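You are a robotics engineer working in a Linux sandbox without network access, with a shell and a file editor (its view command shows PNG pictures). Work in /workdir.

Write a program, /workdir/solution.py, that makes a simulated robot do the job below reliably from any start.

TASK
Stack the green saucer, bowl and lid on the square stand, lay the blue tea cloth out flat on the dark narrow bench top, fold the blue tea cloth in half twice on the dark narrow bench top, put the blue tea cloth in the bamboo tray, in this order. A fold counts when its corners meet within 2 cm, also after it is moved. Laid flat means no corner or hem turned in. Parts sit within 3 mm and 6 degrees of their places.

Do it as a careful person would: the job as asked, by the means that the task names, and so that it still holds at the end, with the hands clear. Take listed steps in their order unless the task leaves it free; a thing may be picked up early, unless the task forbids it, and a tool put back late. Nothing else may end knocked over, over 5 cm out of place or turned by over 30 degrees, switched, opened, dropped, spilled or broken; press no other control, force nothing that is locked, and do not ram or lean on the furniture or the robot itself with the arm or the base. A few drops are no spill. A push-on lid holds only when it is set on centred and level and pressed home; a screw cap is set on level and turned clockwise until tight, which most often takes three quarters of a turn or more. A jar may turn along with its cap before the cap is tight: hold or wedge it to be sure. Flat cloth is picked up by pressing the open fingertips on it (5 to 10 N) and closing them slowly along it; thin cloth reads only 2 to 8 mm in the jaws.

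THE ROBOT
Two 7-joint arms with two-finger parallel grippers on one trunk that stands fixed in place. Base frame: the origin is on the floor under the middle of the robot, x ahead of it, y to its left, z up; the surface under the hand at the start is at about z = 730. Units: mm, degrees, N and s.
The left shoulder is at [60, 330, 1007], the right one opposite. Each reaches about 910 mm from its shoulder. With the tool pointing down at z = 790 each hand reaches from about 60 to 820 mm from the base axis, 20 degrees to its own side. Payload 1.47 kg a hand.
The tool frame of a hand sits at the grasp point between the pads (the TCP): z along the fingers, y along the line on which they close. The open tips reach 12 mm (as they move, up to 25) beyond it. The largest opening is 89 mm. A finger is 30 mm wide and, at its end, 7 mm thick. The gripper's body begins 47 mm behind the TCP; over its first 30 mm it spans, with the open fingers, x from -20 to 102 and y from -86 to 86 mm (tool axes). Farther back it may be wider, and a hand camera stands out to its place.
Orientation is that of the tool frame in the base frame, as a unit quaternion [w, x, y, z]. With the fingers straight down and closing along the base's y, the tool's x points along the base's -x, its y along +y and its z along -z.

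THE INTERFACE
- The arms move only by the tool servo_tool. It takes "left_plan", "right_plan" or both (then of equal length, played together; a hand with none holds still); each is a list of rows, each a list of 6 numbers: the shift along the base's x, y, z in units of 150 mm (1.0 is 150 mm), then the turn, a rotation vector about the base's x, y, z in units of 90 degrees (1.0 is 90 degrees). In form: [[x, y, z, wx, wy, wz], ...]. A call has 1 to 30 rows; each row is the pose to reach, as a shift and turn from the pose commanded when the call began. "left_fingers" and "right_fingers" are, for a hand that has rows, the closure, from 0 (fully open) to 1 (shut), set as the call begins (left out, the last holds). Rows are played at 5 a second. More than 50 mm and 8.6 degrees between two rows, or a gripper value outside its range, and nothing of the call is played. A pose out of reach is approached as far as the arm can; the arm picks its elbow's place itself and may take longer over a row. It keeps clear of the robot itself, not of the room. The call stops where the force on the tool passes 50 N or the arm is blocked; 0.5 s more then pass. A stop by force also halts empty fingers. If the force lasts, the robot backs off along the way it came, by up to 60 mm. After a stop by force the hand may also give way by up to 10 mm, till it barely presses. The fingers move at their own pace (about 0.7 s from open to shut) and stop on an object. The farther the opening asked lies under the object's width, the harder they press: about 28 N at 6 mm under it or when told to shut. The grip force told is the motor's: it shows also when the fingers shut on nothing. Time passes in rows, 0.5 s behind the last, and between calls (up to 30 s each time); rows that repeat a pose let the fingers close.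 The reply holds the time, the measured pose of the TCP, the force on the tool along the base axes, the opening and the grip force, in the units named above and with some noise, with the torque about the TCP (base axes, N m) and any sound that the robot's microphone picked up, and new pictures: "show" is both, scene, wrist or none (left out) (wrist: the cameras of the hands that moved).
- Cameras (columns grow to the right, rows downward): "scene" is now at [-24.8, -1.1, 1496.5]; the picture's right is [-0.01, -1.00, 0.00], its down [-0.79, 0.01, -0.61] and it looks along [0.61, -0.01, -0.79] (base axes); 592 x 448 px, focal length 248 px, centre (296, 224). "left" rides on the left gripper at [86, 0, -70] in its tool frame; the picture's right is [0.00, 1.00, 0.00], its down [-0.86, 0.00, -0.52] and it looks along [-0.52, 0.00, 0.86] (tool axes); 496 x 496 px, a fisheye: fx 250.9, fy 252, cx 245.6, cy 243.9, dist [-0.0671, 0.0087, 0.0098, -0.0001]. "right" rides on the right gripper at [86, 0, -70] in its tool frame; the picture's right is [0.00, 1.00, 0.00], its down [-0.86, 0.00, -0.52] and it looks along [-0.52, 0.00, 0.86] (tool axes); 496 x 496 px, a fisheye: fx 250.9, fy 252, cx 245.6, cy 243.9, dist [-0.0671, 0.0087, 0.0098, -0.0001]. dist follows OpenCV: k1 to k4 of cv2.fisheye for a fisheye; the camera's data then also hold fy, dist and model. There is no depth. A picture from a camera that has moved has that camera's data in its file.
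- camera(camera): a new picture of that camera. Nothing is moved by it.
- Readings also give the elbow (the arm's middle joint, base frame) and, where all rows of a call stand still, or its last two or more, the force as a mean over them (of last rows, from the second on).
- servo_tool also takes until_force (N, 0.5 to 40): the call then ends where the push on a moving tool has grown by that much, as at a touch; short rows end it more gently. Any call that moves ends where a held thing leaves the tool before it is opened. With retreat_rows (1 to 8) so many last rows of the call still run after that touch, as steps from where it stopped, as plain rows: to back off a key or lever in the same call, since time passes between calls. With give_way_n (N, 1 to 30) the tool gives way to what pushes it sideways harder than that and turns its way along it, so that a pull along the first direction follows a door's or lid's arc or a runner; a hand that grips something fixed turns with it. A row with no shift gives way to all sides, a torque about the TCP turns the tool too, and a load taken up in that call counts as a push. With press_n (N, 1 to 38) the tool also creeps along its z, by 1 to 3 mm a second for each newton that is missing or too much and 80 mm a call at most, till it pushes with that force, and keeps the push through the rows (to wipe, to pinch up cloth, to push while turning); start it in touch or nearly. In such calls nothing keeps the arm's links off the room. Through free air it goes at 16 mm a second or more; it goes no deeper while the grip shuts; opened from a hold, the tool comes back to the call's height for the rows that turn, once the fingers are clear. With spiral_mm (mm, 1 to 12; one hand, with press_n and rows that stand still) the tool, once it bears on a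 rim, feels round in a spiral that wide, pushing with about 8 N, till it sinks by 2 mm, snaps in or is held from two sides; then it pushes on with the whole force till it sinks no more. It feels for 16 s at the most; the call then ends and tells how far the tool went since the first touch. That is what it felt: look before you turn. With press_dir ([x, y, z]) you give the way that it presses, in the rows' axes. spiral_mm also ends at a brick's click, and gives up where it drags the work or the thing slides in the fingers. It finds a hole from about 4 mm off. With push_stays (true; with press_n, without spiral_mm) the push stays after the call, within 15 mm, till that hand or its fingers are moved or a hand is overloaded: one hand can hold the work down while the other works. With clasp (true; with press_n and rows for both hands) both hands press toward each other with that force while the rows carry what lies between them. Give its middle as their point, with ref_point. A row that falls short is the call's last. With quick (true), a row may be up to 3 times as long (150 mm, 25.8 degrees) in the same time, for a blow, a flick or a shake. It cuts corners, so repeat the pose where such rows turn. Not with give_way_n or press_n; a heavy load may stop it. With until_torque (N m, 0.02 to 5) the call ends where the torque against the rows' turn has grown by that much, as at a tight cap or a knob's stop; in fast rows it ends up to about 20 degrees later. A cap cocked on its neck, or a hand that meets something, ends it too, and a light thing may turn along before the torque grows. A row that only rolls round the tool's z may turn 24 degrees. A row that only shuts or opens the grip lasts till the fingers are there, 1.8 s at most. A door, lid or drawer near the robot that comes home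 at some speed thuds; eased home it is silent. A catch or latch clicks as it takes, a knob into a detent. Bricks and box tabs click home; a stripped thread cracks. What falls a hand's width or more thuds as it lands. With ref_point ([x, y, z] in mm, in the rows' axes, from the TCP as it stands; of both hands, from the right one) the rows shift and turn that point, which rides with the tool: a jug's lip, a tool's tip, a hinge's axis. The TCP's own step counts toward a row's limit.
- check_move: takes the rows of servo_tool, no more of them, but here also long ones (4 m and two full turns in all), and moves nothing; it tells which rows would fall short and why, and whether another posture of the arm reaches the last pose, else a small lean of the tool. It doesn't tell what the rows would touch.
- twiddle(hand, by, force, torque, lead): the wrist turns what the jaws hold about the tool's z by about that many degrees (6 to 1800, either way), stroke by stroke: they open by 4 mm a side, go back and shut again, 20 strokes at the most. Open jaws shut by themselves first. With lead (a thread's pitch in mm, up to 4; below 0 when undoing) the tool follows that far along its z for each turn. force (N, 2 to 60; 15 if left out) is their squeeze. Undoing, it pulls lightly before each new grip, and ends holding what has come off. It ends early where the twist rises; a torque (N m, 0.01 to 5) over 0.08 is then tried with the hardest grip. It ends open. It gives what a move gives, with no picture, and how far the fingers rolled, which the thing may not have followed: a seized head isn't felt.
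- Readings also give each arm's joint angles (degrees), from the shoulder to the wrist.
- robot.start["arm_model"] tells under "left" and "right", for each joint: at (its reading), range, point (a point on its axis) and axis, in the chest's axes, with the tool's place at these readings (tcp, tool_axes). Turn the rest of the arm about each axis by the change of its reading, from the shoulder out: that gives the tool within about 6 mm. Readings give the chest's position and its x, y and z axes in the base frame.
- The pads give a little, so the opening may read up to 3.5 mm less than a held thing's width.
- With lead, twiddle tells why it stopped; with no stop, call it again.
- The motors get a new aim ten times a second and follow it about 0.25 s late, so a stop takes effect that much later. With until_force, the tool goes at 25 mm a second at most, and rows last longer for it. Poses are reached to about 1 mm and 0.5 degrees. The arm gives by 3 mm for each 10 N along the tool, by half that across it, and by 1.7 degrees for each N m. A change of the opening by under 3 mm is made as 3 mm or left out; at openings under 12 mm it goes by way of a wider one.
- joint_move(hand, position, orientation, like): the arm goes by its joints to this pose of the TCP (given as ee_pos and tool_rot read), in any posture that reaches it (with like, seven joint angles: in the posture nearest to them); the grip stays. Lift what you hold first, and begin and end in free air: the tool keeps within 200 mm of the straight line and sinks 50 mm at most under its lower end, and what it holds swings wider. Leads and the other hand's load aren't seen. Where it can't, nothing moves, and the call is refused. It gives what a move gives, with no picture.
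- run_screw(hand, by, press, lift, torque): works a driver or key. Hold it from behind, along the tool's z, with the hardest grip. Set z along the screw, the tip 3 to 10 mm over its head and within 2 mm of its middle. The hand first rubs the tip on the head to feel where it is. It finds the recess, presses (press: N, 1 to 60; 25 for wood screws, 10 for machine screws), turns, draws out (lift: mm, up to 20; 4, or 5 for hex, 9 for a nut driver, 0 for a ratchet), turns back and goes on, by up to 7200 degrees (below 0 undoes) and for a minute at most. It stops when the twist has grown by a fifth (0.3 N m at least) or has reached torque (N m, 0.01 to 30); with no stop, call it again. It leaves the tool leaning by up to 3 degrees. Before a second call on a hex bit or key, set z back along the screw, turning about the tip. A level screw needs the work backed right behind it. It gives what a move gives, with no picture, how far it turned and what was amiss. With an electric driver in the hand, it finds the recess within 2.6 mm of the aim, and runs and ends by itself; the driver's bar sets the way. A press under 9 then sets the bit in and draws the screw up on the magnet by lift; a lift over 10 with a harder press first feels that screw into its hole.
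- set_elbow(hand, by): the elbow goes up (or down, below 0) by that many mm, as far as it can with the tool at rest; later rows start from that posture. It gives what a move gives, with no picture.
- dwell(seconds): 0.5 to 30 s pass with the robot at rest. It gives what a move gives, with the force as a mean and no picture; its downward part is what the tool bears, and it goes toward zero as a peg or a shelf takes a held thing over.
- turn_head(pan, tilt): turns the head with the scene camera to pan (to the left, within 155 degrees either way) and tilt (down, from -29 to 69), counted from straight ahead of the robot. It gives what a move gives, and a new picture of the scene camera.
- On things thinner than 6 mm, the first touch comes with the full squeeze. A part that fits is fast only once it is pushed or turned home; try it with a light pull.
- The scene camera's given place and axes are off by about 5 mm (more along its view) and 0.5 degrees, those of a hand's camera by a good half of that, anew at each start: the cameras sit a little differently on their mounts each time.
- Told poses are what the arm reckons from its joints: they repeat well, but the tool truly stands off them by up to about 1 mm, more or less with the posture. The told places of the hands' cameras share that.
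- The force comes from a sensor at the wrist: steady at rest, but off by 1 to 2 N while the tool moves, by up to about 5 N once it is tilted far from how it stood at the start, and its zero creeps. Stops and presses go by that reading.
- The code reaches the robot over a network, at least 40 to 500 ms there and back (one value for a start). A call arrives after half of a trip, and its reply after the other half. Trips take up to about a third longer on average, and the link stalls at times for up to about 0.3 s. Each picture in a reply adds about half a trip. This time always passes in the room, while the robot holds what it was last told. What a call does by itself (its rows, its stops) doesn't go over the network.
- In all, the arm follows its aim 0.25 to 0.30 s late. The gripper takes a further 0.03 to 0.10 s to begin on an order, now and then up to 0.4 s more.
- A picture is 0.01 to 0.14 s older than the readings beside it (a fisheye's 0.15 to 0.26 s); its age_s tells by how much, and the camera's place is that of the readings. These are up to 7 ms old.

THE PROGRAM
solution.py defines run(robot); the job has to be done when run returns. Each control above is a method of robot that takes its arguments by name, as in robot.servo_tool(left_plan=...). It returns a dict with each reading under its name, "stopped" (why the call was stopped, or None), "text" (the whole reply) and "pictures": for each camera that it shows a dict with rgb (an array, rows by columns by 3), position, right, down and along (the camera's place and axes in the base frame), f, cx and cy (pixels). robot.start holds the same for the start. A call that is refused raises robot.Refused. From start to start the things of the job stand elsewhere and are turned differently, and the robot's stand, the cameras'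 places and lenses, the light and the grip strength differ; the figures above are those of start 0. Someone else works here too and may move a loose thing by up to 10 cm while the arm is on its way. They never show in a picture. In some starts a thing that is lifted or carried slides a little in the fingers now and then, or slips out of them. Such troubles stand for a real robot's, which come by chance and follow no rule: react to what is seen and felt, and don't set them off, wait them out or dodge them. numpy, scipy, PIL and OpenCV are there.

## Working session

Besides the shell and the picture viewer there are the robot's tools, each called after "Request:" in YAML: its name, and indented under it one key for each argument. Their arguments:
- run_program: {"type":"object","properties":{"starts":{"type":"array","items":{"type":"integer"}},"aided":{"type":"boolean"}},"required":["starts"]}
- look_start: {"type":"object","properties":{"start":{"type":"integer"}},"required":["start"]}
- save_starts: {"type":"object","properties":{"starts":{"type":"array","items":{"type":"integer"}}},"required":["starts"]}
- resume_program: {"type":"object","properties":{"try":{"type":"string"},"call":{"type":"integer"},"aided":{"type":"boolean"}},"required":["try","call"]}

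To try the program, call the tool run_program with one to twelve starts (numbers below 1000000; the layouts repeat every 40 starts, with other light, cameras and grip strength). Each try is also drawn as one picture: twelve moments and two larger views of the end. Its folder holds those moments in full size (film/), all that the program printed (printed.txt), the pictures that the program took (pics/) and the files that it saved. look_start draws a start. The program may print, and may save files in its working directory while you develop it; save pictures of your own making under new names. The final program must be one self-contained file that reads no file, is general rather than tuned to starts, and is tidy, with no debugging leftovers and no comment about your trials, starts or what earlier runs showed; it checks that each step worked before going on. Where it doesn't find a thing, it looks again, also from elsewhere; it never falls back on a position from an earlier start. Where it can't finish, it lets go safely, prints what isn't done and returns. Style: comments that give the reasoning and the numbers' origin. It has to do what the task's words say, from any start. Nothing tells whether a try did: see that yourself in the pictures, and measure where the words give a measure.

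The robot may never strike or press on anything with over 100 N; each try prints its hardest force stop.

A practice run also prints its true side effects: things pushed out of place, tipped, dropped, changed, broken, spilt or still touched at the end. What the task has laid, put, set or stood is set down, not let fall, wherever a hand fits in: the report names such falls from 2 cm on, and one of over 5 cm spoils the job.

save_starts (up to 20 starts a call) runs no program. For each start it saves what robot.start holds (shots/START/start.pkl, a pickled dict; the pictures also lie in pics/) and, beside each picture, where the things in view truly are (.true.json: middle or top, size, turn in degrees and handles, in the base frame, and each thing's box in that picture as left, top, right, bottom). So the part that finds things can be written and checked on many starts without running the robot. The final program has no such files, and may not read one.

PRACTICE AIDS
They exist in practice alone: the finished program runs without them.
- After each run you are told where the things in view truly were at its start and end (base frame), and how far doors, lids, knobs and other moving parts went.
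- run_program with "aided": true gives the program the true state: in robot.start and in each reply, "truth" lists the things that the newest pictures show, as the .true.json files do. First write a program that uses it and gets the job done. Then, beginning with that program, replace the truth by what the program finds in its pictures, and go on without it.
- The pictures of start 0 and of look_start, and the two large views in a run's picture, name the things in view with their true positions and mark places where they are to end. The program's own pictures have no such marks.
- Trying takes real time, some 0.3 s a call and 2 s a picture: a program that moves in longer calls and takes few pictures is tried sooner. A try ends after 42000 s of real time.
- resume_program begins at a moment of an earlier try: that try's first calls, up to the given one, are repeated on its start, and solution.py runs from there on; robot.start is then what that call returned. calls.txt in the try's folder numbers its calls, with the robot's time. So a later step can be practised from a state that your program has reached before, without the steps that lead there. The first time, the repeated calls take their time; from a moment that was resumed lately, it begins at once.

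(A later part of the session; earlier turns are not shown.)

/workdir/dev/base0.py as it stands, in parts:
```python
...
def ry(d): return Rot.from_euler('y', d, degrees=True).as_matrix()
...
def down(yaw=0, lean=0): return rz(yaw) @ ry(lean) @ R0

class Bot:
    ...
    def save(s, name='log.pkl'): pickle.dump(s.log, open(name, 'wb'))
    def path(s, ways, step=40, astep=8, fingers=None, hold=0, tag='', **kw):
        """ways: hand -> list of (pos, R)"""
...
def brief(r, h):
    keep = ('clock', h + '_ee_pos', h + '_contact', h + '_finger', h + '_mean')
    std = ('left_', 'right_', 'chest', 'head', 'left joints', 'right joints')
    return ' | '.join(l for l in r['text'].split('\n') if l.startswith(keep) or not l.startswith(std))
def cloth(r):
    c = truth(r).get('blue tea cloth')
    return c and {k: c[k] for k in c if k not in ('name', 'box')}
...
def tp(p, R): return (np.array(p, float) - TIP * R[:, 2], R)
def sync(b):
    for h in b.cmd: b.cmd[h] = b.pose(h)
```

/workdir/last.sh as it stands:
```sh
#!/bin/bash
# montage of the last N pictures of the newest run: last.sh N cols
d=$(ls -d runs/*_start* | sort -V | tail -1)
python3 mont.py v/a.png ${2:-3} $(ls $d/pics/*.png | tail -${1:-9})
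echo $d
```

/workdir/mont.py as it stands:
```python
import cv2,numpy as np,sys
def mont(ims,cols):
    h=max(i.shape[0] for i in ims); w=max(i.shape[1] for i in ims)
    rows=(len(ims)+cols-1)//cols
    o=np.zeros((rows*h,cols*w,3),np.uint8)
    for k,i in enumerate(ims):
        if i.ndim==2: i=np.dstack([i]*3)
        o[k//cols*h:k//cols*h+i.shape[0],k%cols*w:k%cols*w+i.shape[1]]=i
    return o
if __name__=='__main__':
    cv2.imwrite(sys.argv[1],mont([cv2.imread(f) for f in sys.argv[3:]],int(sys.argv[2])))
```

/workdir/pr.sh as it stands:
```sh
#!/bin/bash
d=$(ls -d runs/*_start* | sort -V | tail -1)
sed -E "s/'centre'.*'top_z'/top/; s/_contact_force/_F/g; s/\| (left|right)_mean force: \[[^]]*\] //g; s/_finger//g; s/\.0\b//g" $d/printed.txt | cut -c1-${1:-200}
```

View /workdir/v/a.png

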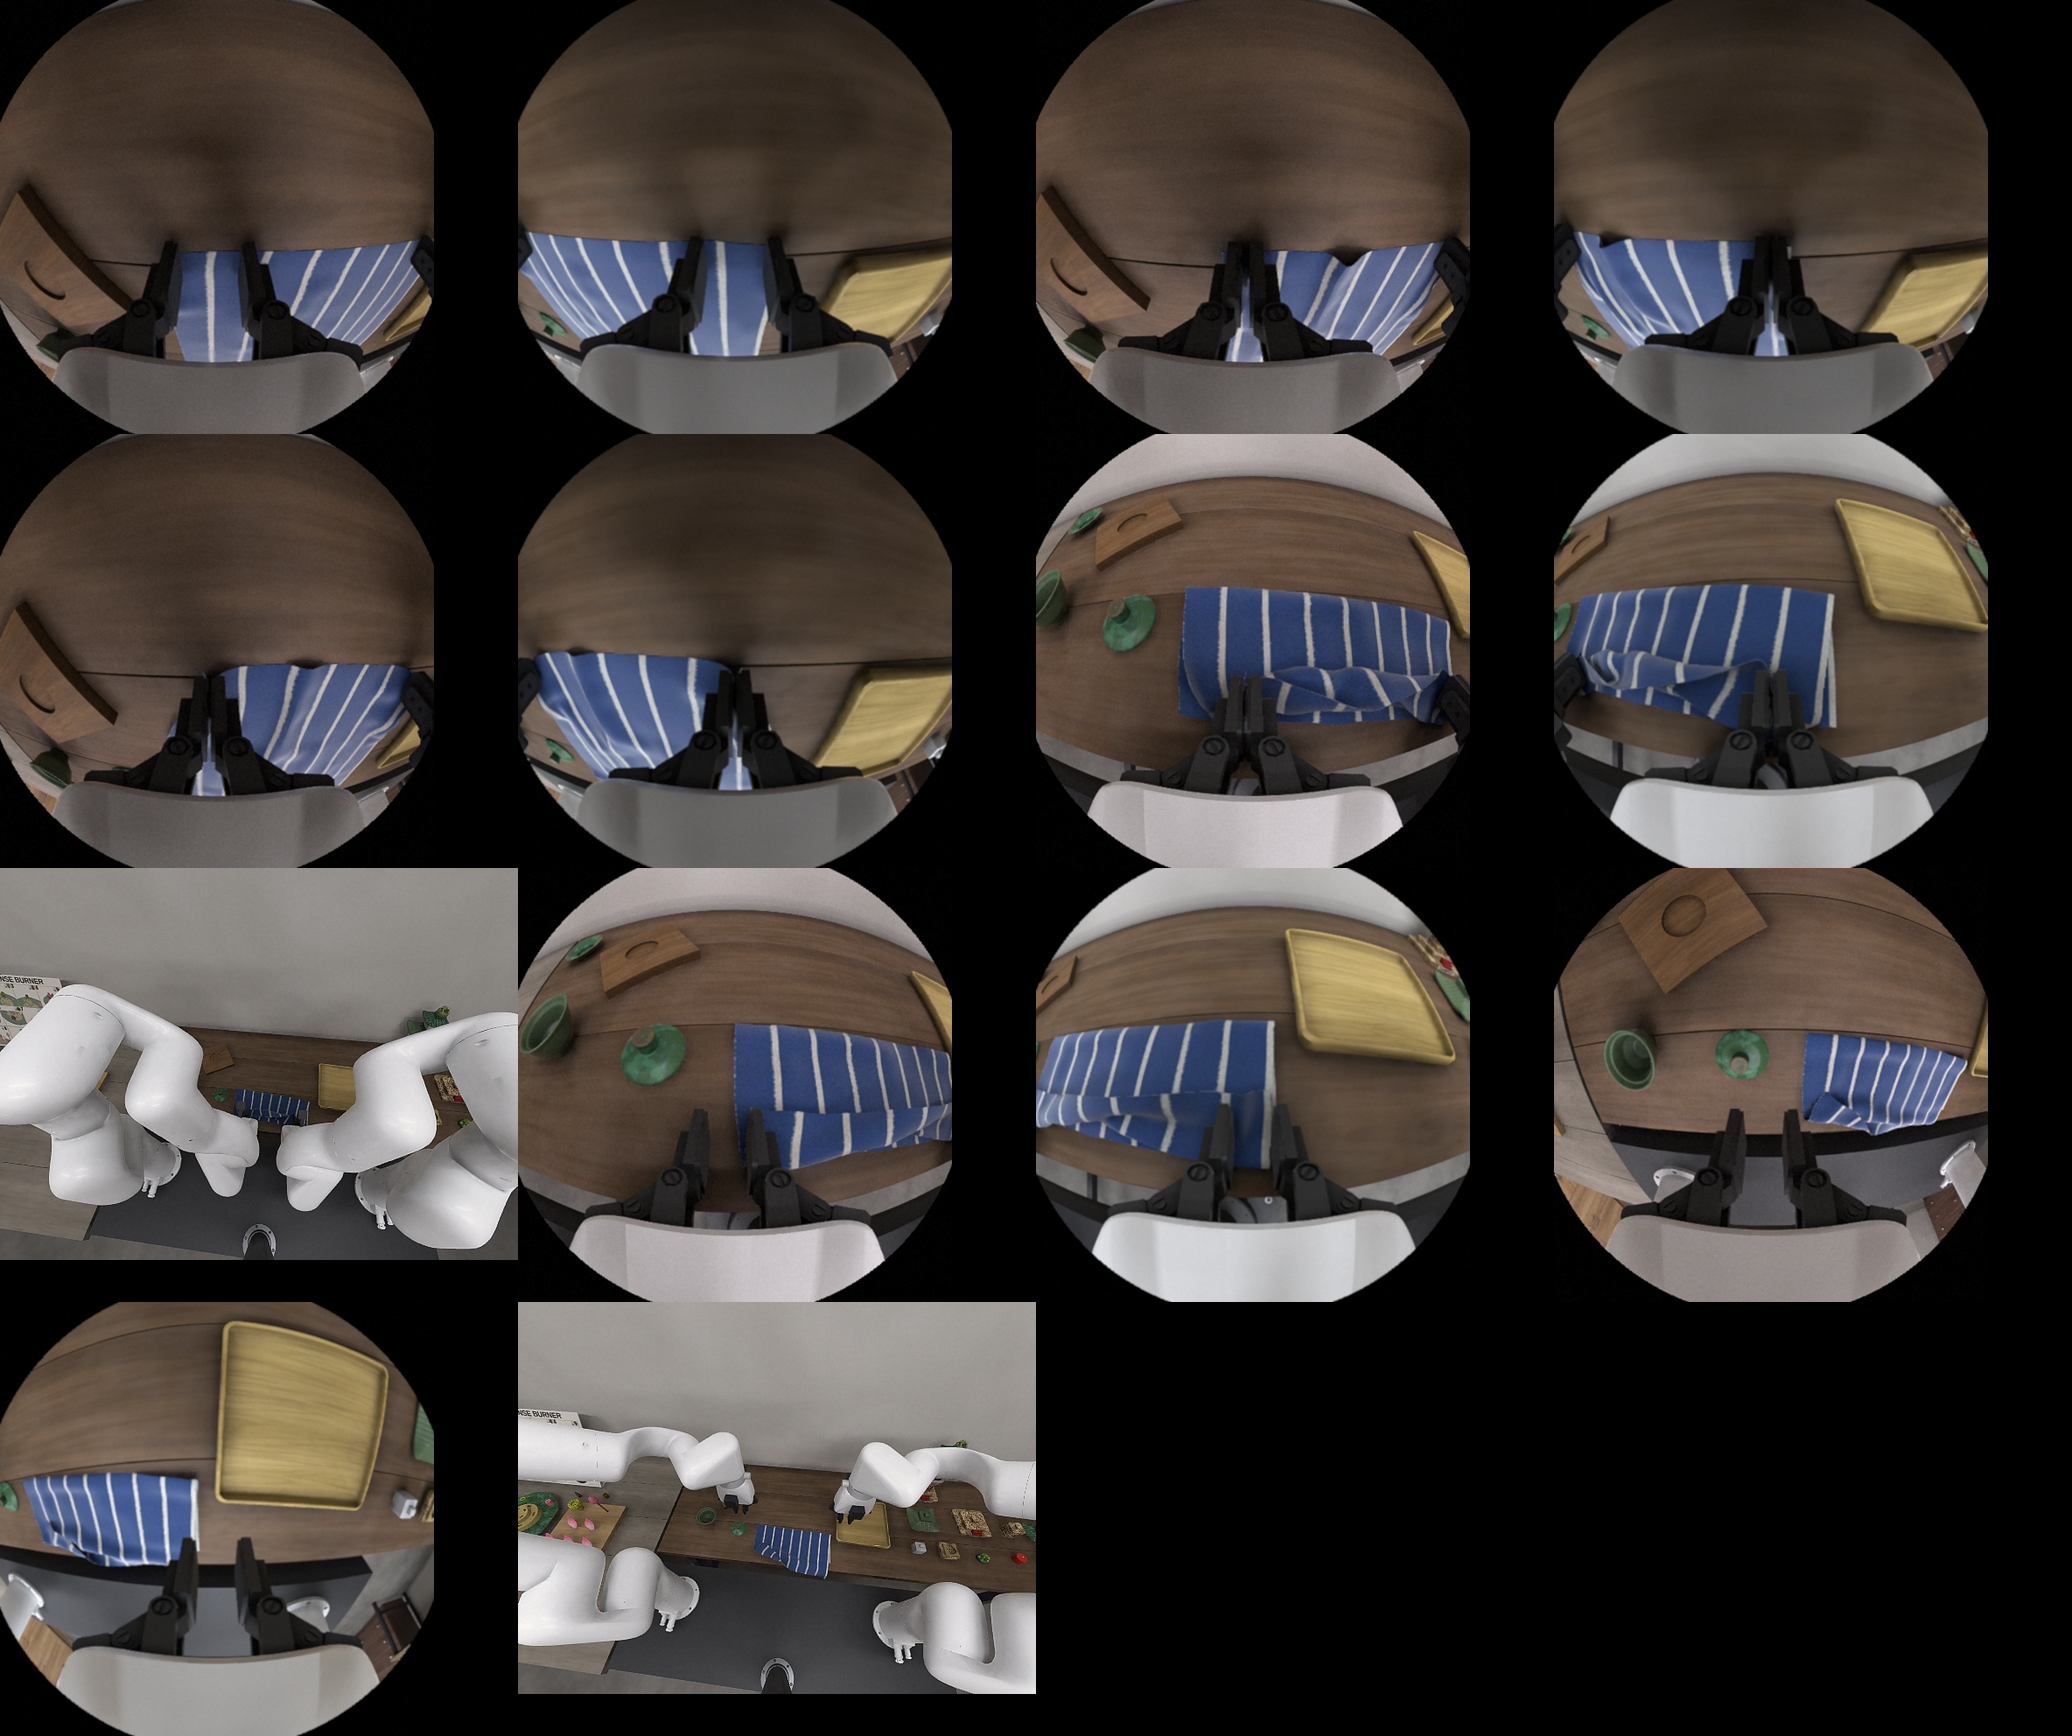

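```bash
cd /workdir && cat > dev/e10.py <<'E'
def run(robot):
    b = Bot(robot)
    t0=time.time()
    C=np.array(cloth(robot.start)['own_corners'])[:,:2]
    nr,nl,fl,fr=C
    op=36; inset=17; lean=35
    yaw={'left':90,'right':-270}
    sg={'left':1,'right':-1}
    pick={'left':(fl+nl)/2+[0,-inset],'right':(fr+nr)/2+[0,inset]}
    def both(f, **kw): return b.path({h: f(h) for h in yaw}, **kw)
    def B(r): return brief(r,'left')+'\n'+brief(r,'right')+'\n'+str(cloth(r))
    r=both(lambda h:[tp([*pick[h],830],down(yaw[h])),tp([*pick[h],737],down(yaw[h]))],fingers={h:1-op/89 for h in yaw},hold=1); print(B(r))
    r=both(lambda h:[b.cmd[h]],hold=4,press_n=7); print(B(r))
    r=both(lambda h:[b.cmd[h]],hold=4,press_n=7,fingers={h:1 for h in yaw},show='wrist'); print(B(r))
    r=both(lambda h:[tp([*(pick[h]),750],down(yaw[h]))],step=10,hold=1); print(B(r)); sync(b)
    r=both(lambda h:[tp([*(pick[h]),890],down(yaw[h]))],step=20,hold=2,show='both'); print(B(r))
    def pts(P): return lambda h:[tp([x,pick[h][1],z],ry(l)@down(yaw[h])) for x,z,l in P]
    r=both(pts([(190,890,0),(190,820,0)]),step=20,hold=1,show='scene'); print(B(r))
    r=both(pts([(250,785,0),(310,760,lean/2),(375,742,lean)]),step=20,hold=1,show='both'); print(B(r))
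    r=both(pts([(375,742,lean)]),hold=2,fingers={h:.7 for h in yaw},show='wrist'); print(B(r))
    r=both(pts([(400,775,lean),(330,860,0)]),hold=1,show='both'); print(B(r))
    b.save()
    print(time.time()-t0)
E
cat dev/base0.py dev/e10.py > solution.py
```

```text
(no output)
```

Request:
resume_program:
  try: "012_start1"
  call: 23
  aided: true

```text
start 1: the program ran to its end; ended at 93 s after 9 calls; force stops 0; side effects: none; picture: runs/014_start1/film.png
truly, at the start (base frame, mm): square brewing stand middle [482.0, 231.0, 737.0], turned -56.0 degrees; green saucer middle [543.0, 388.0, 739.0], turned 115.0 degrees; brewing bowl middle [338.0, 314.0, 753.0], turned 161.0 degrees; brewing bowl lid middle [320.0, 195.0, 743.0], turned -113.0 degrees; blue tea cloth middle [406.0, 15.0, 746.0], its own corners [[394.0, -30.0, 731.0], [380.0, 67.0, 732.0], [483.0, 100.0, 731.0], [424.0, -120.0, 731.0]], 35% lying open; dark narrow bench top top [424.0, -265.0, 730.0], turned -90.0 degrees; cloth tray top [400.0, -255.0, 735.0], turned -90.0 degrees; bamboo tray middle [400.0, -255.0, 739.0], turned -90.0 degrees
truly, at the end (base frame, mm): square brewing stand middle [479.0, 248.0, 737.0], turned -60.0 degrees; green saucer middle [543.0, 388.0, 739.0], turned 115.0 degrees; brewing bowl middle [338.0, 314.0, 753.0], turned 161.0 degrees; brewing bowl lid middle [320.0, 195.0, 743.0], turned -113.0 degrees; blue tea cloth middle [317.0, 3.0, 731.0], its own corners [[254.0, -135.0, 745.0], [254.0, 132.0, 735.0], [253.0, 138.0, 739.0], [256.0, -128.0, 739.0]], 53% lying open; dark narrow bench top top [424.0, -265.0, 730.0], turned -90.0 degrees; cloth tray top [397.0, -267.0, 735.0], turned -93.0 degrees; bamboo tray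 middle [397.0, -267.0, 739.0], turned -93.0 degrees
z': 903.0, 'own_corners': [[352.0, -135.0, 767.0], [379.0, 132.0, 772.0], [379.0, 133.0, 767.0], [366.0, -127.0, 771.0]], 'lies_open': 0.09}
clock: 83.5 | left_ee_pos: [189.2, 116.8, 845.3] | left_contact_force: [0.1, -0.1, 0.2] | left_finger_gap: 2.1 | left_finger_force: 8.2
clock: 83.5 | right_ee_pos: [190.1, -116.4, 845.0] | right_contact_force: [-0.4, -0.1, -0.1] | right_finger_gap: 2.3 | right_finger_force: 4.1
{'centre': [188.0, 3.0, 760.0], 'corners': [[176.0, 133.0, 724.0], [172.0, -135.0, 696.0], [199.0, -129.0, 737.0], [195.0, 140.0, 751.0]], 'top_z': 834.0, 'own_corners': [[172.0, -135.0, 696.0], [190.0, 132.0, 702.0], [190.0, 134.0, 697.0], [186.0, -127.0, 701.0]], 'lies_open': 0.09}
clock: 87.2 | left_ee_pos: [389.4, 117.1, 762.3] | left_contact_force: [0.4, -0.6, -0.2] | left_finger_gap: 2.1 | left_finger_force: 7.9
clock: 87.2 | right_ee_pos: [389.8, -116.2, 762.2] | right_contact_force: [-0.6, 0.0, -0.3] | right_finger_gap: 2.3 | right_finger_force: 4.0
{'centre': [317.0, 3.0, 733.0], 'corners': [[253.0, 138.0, 739.0], [254.0, -135.0, 745.0], [383.0, -133.0, 752.0], [382.0, 140.0, 752.0]], 'top_z': 752.0, 'own_corners': [[254.0, -135.0, 745.0], [254.0, 132.0, 735.0], [253.0, 138.0, 739.0], [256.0, -128.0, 739.0]], 'lies_open': 0.51}
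clock: 89.4 | left_ee_pos: [389.1, 117.0, 762.3] | left_contact_force: [0.2, -0.5, -0.3] | left_mean force: [0.24, -0.42, -0.28] | left_finger_gap: 26.0 | left_finger_force: 0.0
clock: 89.4 | right_ee_pos: [389.6, -116.1, 762.4] | right_contact_force: [-0.5, 0.1, -0.1] | right_mean force: [-0.57, -0.04, -0.16] | right_finger_gap: 26.5 | right_finger_force: 0.0
{'centre': [317.0, 3.0, 732.0], 'corners': [[253.0, 138.0, 739.0], [254.0, -135.0, 745.0], [388.0, -134.0, 739.0], [387.0, 141.0, 739.0]], 'top_z': 745.0, 'own_corners': [[254.0, -135.0, 745.0], [254.0, 132.0, 735.0], [253.0, 138.0, 739.0], [256.0, -128.0, 739.0]], 'lies_open': 0.53}
clock: 92.4 | left_ee_pos: [329.3, 116.6, 884.7] | left_contact_force: [0.2, -0.4, 0.2] | left_finger_gap: 26.0 | left_finger_force: 0.1
clock: 92.4 | right_ee_pos: [329.9, -116.0, 885.5] | right_contact_force: [-0.6, -0.4, 0.2] | right_finger_gap: 26.5 | right_finger_force: 0.0
{'centre': [317.0, 3.0, 731.0], 'corners': [[253.0, 138.0, 739.0], [254.0, -135.0, 745.0], [390.0, -134.0, 731.0], [389.0, 141.0, 732.0]], 'top_z': 745.0, 'own_corners': [[254.0, -135.0, 745.0], [254.0, 132.0, 735.0], [253.0, 138.0, 739.0], [256.0, -128.0, 739.0]], 'lies_open': 0.53}
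65.78452110290527
```

```bash
cd /workdir && ./last.sh 14 5; ./pr.sh
```

```text
runs/014_start1
clock: 65.9 | left_ee_pos: [376.5, 117.2, 761.1] | left_F: [0.2, 0, 0.3] | left_gap: 35.6 | left_force: 0
clock: 65.9 | right_ee_pos: [370.5, -115.9, 762.3] | right_F: [-0.1, -0.1, -0.2] | right_gap: 35.9 | right_force: 0
{top: 740, 'own_corners': [[235, -135, 731], [244, 135, 731], [510, 133, 731], [505, -131, 731]], 'lies_open': 0.97}
clock: 67.8 | left_ee_pos: [377.3, 116.6, 755.5] | left_F: [-0.4, 0.8, 7.3] | left_gap: 35.9 | left_force: 1.3
clock: 67.8 | right_ee_pos: [371.7, -115.6, 755.7] | right_F: [-1.4, -1.7, 8.7] | right_gap: 36.4 | right_force: 0.9
{top: 740, 'own_corners': [[235, -135, 731], [244, 135, 731], [511, 133, 731], [505, -130, 731]], 'lies_open': 0.97}
clock: 74.5 | left_ee_pos: [377.5, 115.7, 756] | left_F: [-0.1, 0.7, 7] | left_gap: 2.3 | left_force: 8.2
clock: 74.5 | right_ee_pos: [372, -115.4, 755.9] | right_F: [0, -1.2, 7.9] | right_gap: 2.3 | right_force: 3.9
{top: 753, 'own_corners': [[250, -136, 732], [260, 134, 731], [498, 133, 731], [490, -132, 731]], 'lies_open': 0.88}
clock: 76.3 | left_ee_pos: [376.5, 118.4, 771.3] | left_F: [0.1, -0.3, 0] | left_gap: 2.1 | left_force: 8
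clock: 76.3 | right_ee_pos: [368.3, -116.6, 771.9] | right_F: [0, 0, -0.2] | right_gap: 2.3 | right_force: 4
{top: 760, 'own_corners': [[248, -134, 732], [259, 135, 731], [496, 130, 731], [485, -132, 731]], 'lies_open': 0.87}
clock: 79.1 | left_ee_pos: [377.1, 116.4, 915.1] | left_F: [0.1, -0.2, 0] | left_gap: 2.1 | left_force: 8.1
clock: 79.1 | right_ee_pos: [369.8, -116.1, 915] | right_F: [0.1, -0.1, 0.1] | right_gap: 2.3 | right_force: 4
{top: 903, 'own_corners': [[352, -135, 767], [379, 132, 772], [379, 133, 767], [366, -127, 771]], 'lies_open': 0.09}
clock: 83.5 | left_ee_pos: [189.2, 116.8, 845.3] | left_F: [0.1, -0.1, 0.2] | left_gap: 2.1 | left_force: 8.2
clock: 83.5 | right_ee_pos: [190.1, -116.4, 845] | right_F: [-0.4, -0.1, -0.1] | right_gap: 2.3 | right_force: 4.1
{top: 834, 'own_corners': [[172, -135, 696], [190, 132, 702], [190, 134, 697], [186, -127, 701]], 'lies_open': 0.09}
clock: 87.2 | left_ee_pos: [389.4, 117.1, 762.3] | left_F: [0.4, -0.6, -0.2] | left_gap: 2.1 | left_force: 7.9
clock: 87.2 | right_ee_pos: [389.8, -116.2, 762.2] | right_F: [-0.6, 0, -0.3] | right_gap: 2.3 | right_force: 4
{top: 752, 'own_corners': [[254, -135, 745], [254, 132, 735], [253, 138, 739], [256, -128, 739]], 'lies_open': 0.51}
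clock: 89.4 | left_ee_pos: [389.1, 117, 762.3] | left_F: [0.2, -0.5, -0.3] | left_gap: 26 | left_force: 0
clock: 89.4 | right_ee_pos: [389.6, -116.1, 762.4] | right_F: [-0.5, 0.1, -0.1] | right_gap: 26.5 | right_force: 0
{top: 745, 'own_corners': [[254, -135, 745], [254, 132, 735], [253, 138, 739], [256, -128, 739]], 'lies_open': 0.53}
clock: 92.4 | left_ee_pos: [329.3, 116.6, 884.7] | left_F: [0.2, -0.4, 0.2] | left_gap: 26 | left_force: 0.1
clock: 92.4 | right_ee_pos: [329.9, -116, 885.5] | right_F: [-0.6, -0.4, 0.2] | right_gap: 26.5 | right_force: 0
{top: 745, 'own_corners': [[254, -135, 745], [254, 132, 735], [253, 138, 739], [256, -128, 739]], 'lies_open': 0.53}
65.78452110290527
```

View /workdir/v/a.png

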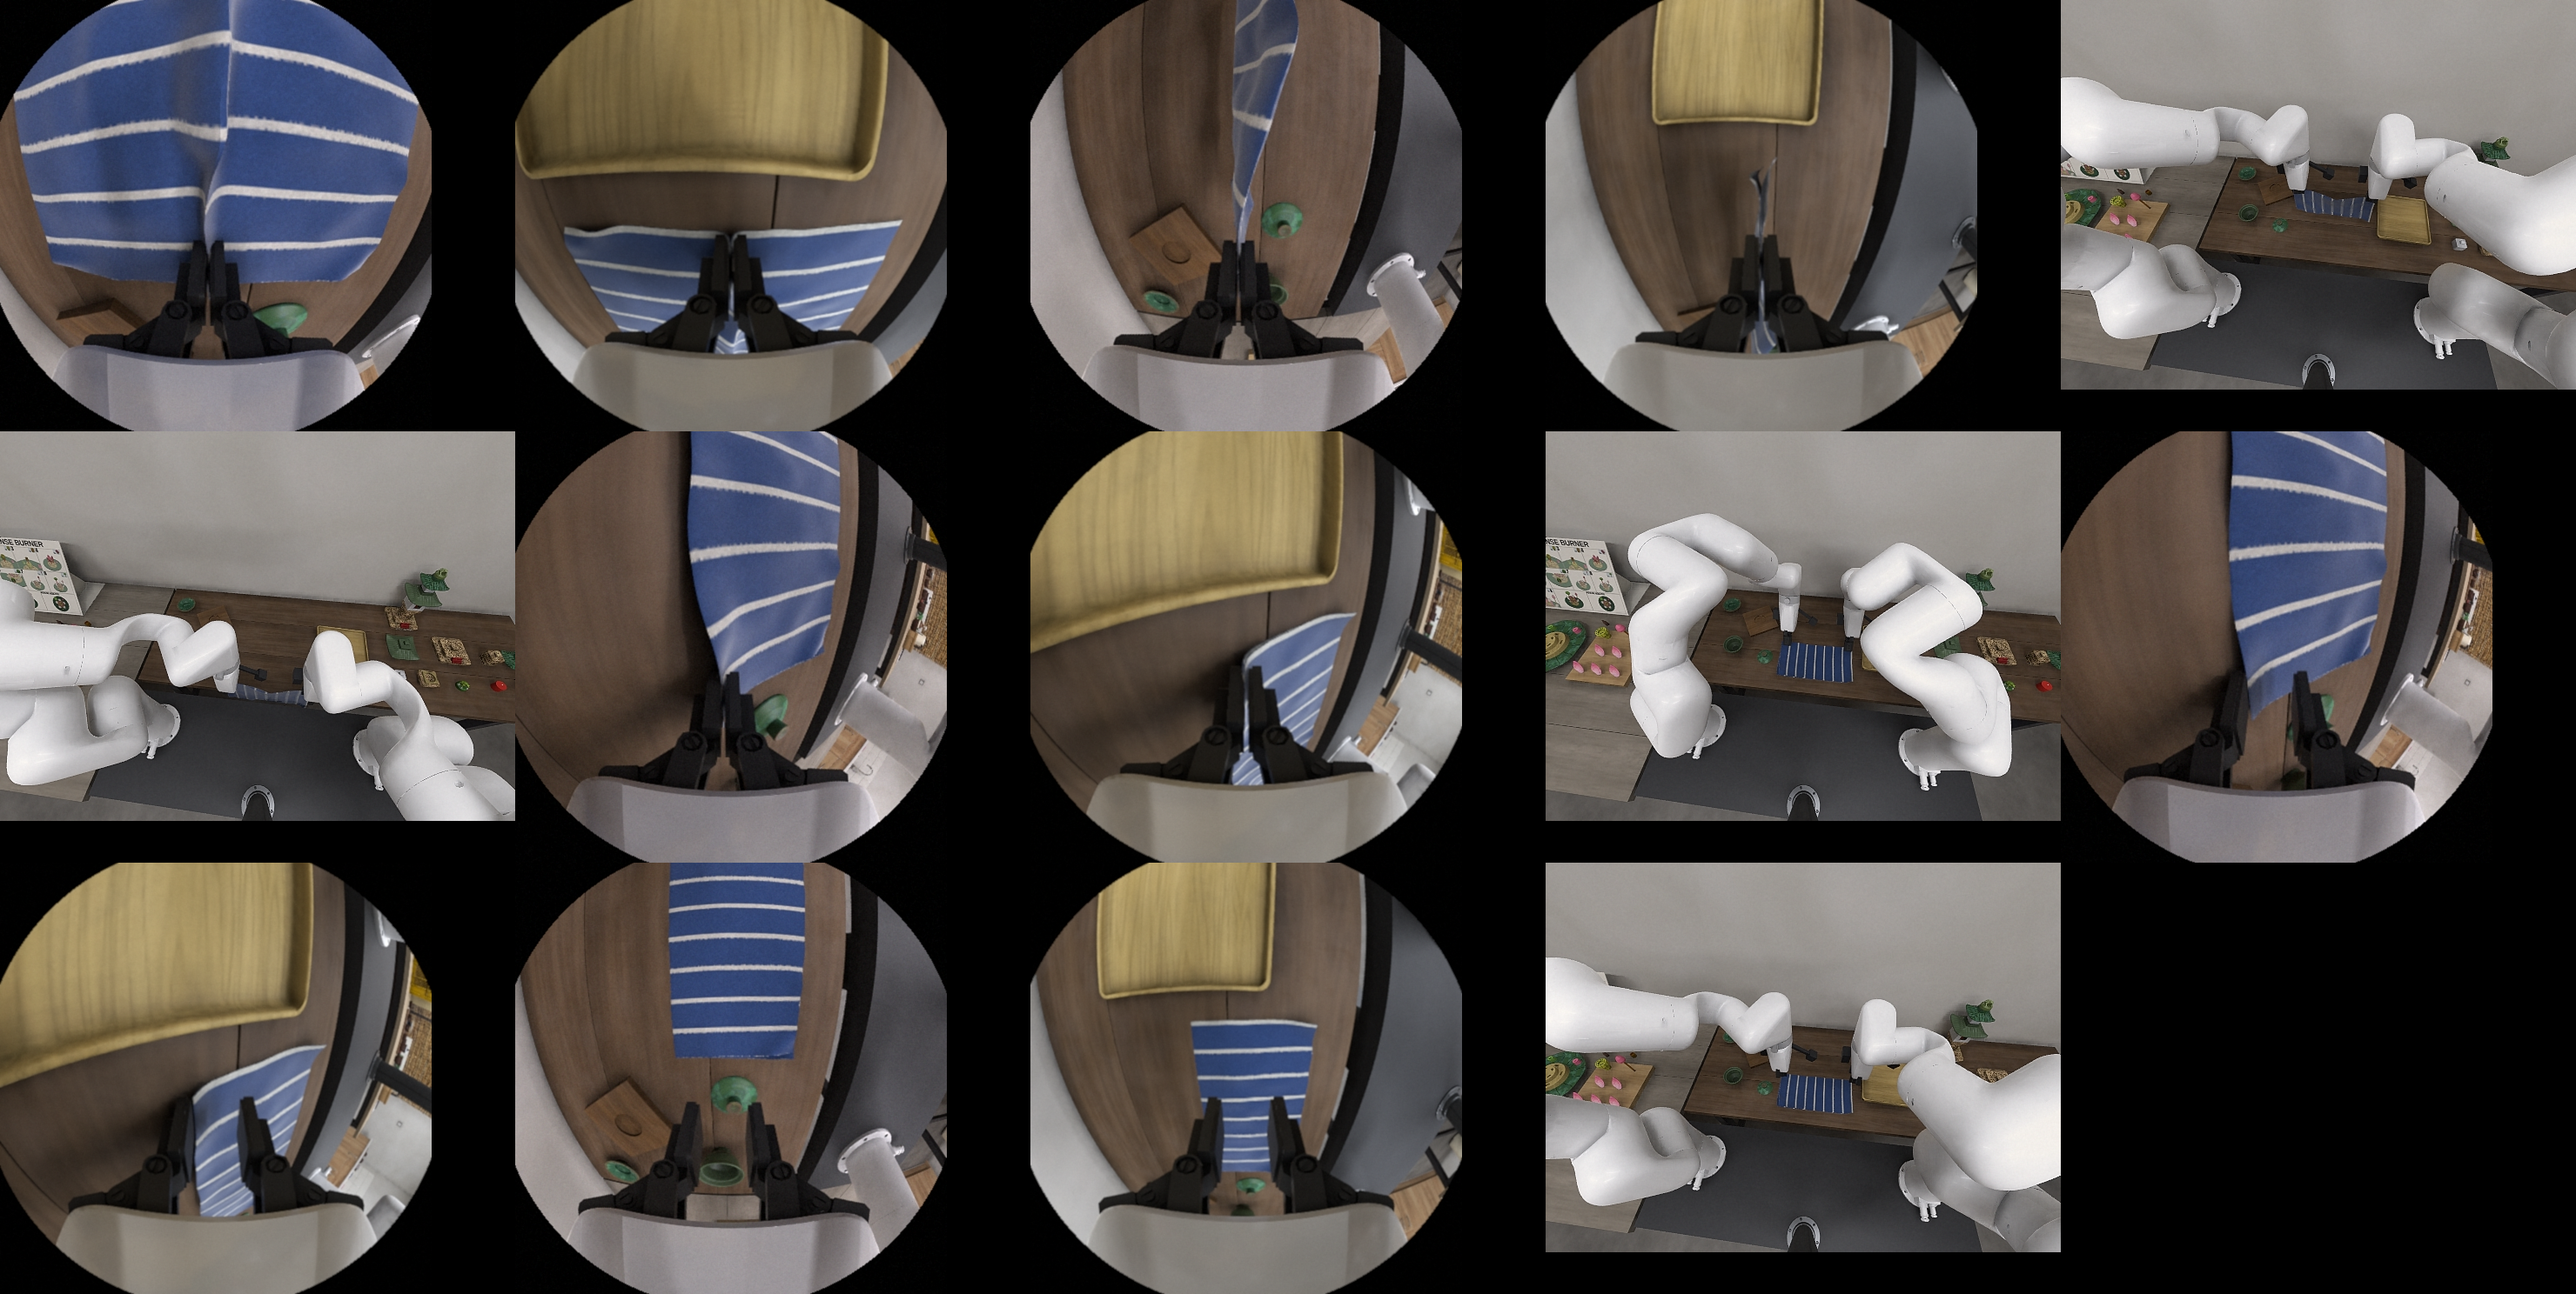

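```bash
cd /workdir; ls; ls dev runs; cat dev/base0.py; cat dev/e10.py
```

```text
dev
last.sh
lay.py
mont.py
pics
pr.sh
runs
shots
solution.py
start0
tab.py
v
dev:
base0.py
e1.py
e10.py
e2.py
e3.py
e4.py
e5.py
e6.py
e7.py
e8.py
e9.py

runs:
002_start1
004_start1
005_start1
006_start1
007_start1
008_start1
009_start1
010_start1
011_start1
012_start1
013_start1
014_start1
import numpy as np, cv2, pickle, time
from scipy.spatial.transform import Rotation as Rot

R0 = np.diag([-1.0, 1.0, -1.0])
def rz(d): return Rot.from_euler('z', d, degrees=True).as_matrix()
def ry(d): return Rot.from_euler('y', d, degrees=True).as_matrix()
def rx(d): return Rot.from_euler('x', d, degrees=True).as_matrix()
def q2m(q): return Rot.from_quat([q[1], q[2], q[3], q[0]]).as_matrix()
def m2q(m):
    x, y, z, w = Rot.from_matrix(m).as_quat(); return [w, x, y, z]
def down(yaw=0, lean=0): return rz(yaw) @ ry(lean) @ R0

class Bot:
    def __init__(s, robot):
        s.r = robot; s.last = robot.start; s.n = 0; s.log = []
        s.cmd = {h: s.pose(h) for h in ('left', 'right')}
    def pose(s, h): return np.array(s.last[h + '_ee_pos'], float), q2m(s.last[h + '_tool_rot'])
    def force(s, h): return np.array(s.last[h + '_contact_force'])
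    def gap(s, h): return s.last[h + '_finger_gap']
    def joints(s, h): return s.last[h + '_joint angles']
    def note(s, rep, tag=''):
        s.last = {**s.last, **rep}
        s.log.append((tag, {k: v for k, v in rep.items()}))
        return rep
    def save(s, name='log.pkl'): pickle.dump(s.log, open(name, 'wb'))
    def path(s, ways, step=40, astep=8, fingers=None, hold=0, tag='', **kw):
        """ways: hand -> list of (pos, R)"""
        n = len(next(iter(ways.values())))
        cur = {h: s.cmd[h] for h in ways}; rows = {h: [] for h in ways}
        for i in range(n):
            tg = {h: (np.array(ways[h][i][0], float), cur[h][1] if ways[h][i][1] is None else ways[h][i][1]) for h in ways}
            rv = {h: Rot.from_matrix(tg[h][1] @ cur[h][1].T).as_rotvec() for h in ways}
            k = max(1, *[int(np.ceil(max(np.linalg.norm(tg[h][0] - cur[h][0]) / step, np.degrees(np.linalg.norm(rv[h])) / astep))) for h in ways])
            for j in range(1, k + 1):
                for h in ways:
                    rows[h].append((cur[h][0] + (tg[h][0] - cur[h][0]) * j / k, Rot.from_rotvec(rv[h] * j / k).as_matrix() @ cur[h][1]))
            cur = tg
        for h in ways: rows[h] += [rows[h][-1]] * hold
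        N = len(next(iter(rows.values()))); i = 0
        show = kw.pop('show', None)
        while i < N:
            m = min(30, N - i)
            # keep each call's whole turn well under half a turn
            for h in ways:
                for j in range(m):
                    if np.degrees(Rot.from_matrix(rows[h][i + j][1] @ s.cmd[h][1].T).magnitude()) > 150: m = min(m, j); break
            a = dict(kw)
            for h in ways:
                p0, r0 = s.cmd[h]
                a[h + '_plan'] = [[*((p - p0) / 150).tolist(), *(Rot.from_matrix(r @ r0.T).as_rotvec() / (np.pi / 2)).tolist()] for p, r in rows[h][i:i + m]]
                if fingers and h in fingers and i == 0: a[h + '_fingers'] = float(fingers[h])
            if show and i + m >= N: a['show'] = show
            rep = s.note(s.r.servo_tool(**a), tag)
            for h in ways: s.cmd[h] = rows[h][i + m - 1]
            short = [l for l in rep['text'].split('\n') if 'out of reach' in l]
            if short: print(tag, short)
            if rep['stopped'] or 'press_n' in kw or short:
                if rep['stopped']: print('stopped', tag, rep['stopped'])
                for h in ways: s.cmd[h] = s.pose(h)
                if rep['stopped'] or short: break
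            i += m
        return rep
    def go(s, h, p, R=None, fingers=None, **kw):
        return s.path({h: [(p, R)]}, fingers=None if fingers is None else {h: fingers}, **kw)
    def jm(s, h, p, R, like=None):
        a = dict(hand=h, position=list(map(float, p)), orientation=list(map(float, m2q(R))))
        if like is not None: a['like'] = list(map(float, like))
        rep = s.note(s.r.joint_move(**a), 'jm')
        s.cmd[h] = s.pose(h)
        return rep
    def cam(s, c, tag=''):
        return s.note(s.r.camera(camera=c), tag)
def truth(rep):
    t = rep.get('truth')
    if isinstance(t, dict): t = t.get('things', t)
    return {x['name']: x for x in t}

def brief(r, h):
    keep = ('clock', h + '_ee_pos', h + '_contact', h + '_finger', h + '_mean')
    std = ('left_', 'right_', 'chest', 'head', 'left joints', 'right joints')
    return ' | '.join(l for l in r['text'].split('\n') if l.startswith(keep) or not l.startswith(std))
def cloth(r):
    c = truth(r).get('blue tea cloth')
    return c and {k: c[k] for k in c if k not in ('name', 'box')}
TIP = 25.0
def tp(p, R): return (np.array(p, float) - TIP * R[:, 2], R)
def sync(b):
    for h in b.cmd: b.cmd[h] = b.pose(h)
def run(robot):
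    b = Bot(robot)
    t0=time.time()
    C=np.array(cloth(robot.start)['own_corners'])[:,:2]
    nr,nl,fl,fr=C
    op=36; inset=17; lean=35
    yaw={'left':90,'right':-270}
    sg={'left':1,'right':-1}
    pick={'left':(fl+nl)/2+[0,-inset],'right':(fr+nr)/2+[0,inset]}
    def both(f, **kw): return b.path({h: f(h) for h in yaw}, **kw)
    def B(r): return brief(r,'left')+'\n'+brief(r,'right')+'\n'+str(cloth(r))
    r=both(lambda h:[tp([*pick[h],830],down(yaw[h])),tp([*pick[h],737],down(yaw[h]))],fingers={h:1-op/89 for h in yaw},hold=1); print(B(r))
    r=both(lambda h:[b.cmd[h]],hold=4,press_n=7); print(B(r))
    r=both(lambda h:[b.cmd[h]],hold=4,press_n=7,fingers={h:1 for h in yaw},show='wrist'); print(B(r))
    r=both(lambda h:[tp([*(pick[h]),750],down(yaw[h]))],step=10,hold=1); print(B(r)); sync(b)
    r=both(lambda h:[tp([*(pick[h]),890],down(yaw[h]))],step=20,hold=2,show='both'); print(B(r))
    def pts(P): return lambda h:[tp([x,pick[h][1],z],ry(l)@down(yaw[h])) for x,z,l in P]
    r=both(pts([(190,890,0),(190,820,0)]),step=20,hold=1,show='scene'); print(B(r))
    r=both(pts([(250,785,0),(310,760,lean/2),(375,742,lean)]),step=20,hold=1,show='both'); print(B(r))
    r=both(pts([(375,742,lean)]),hold=2,fingers={h:.7 for h in yaw},show='wrist'); print(B(r))
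    r=both(pts([(400,775,lean),(330,860,0)]),hold=1,show='both'); print(B(r))
    b.save()
    print(time.time()-t0)
```

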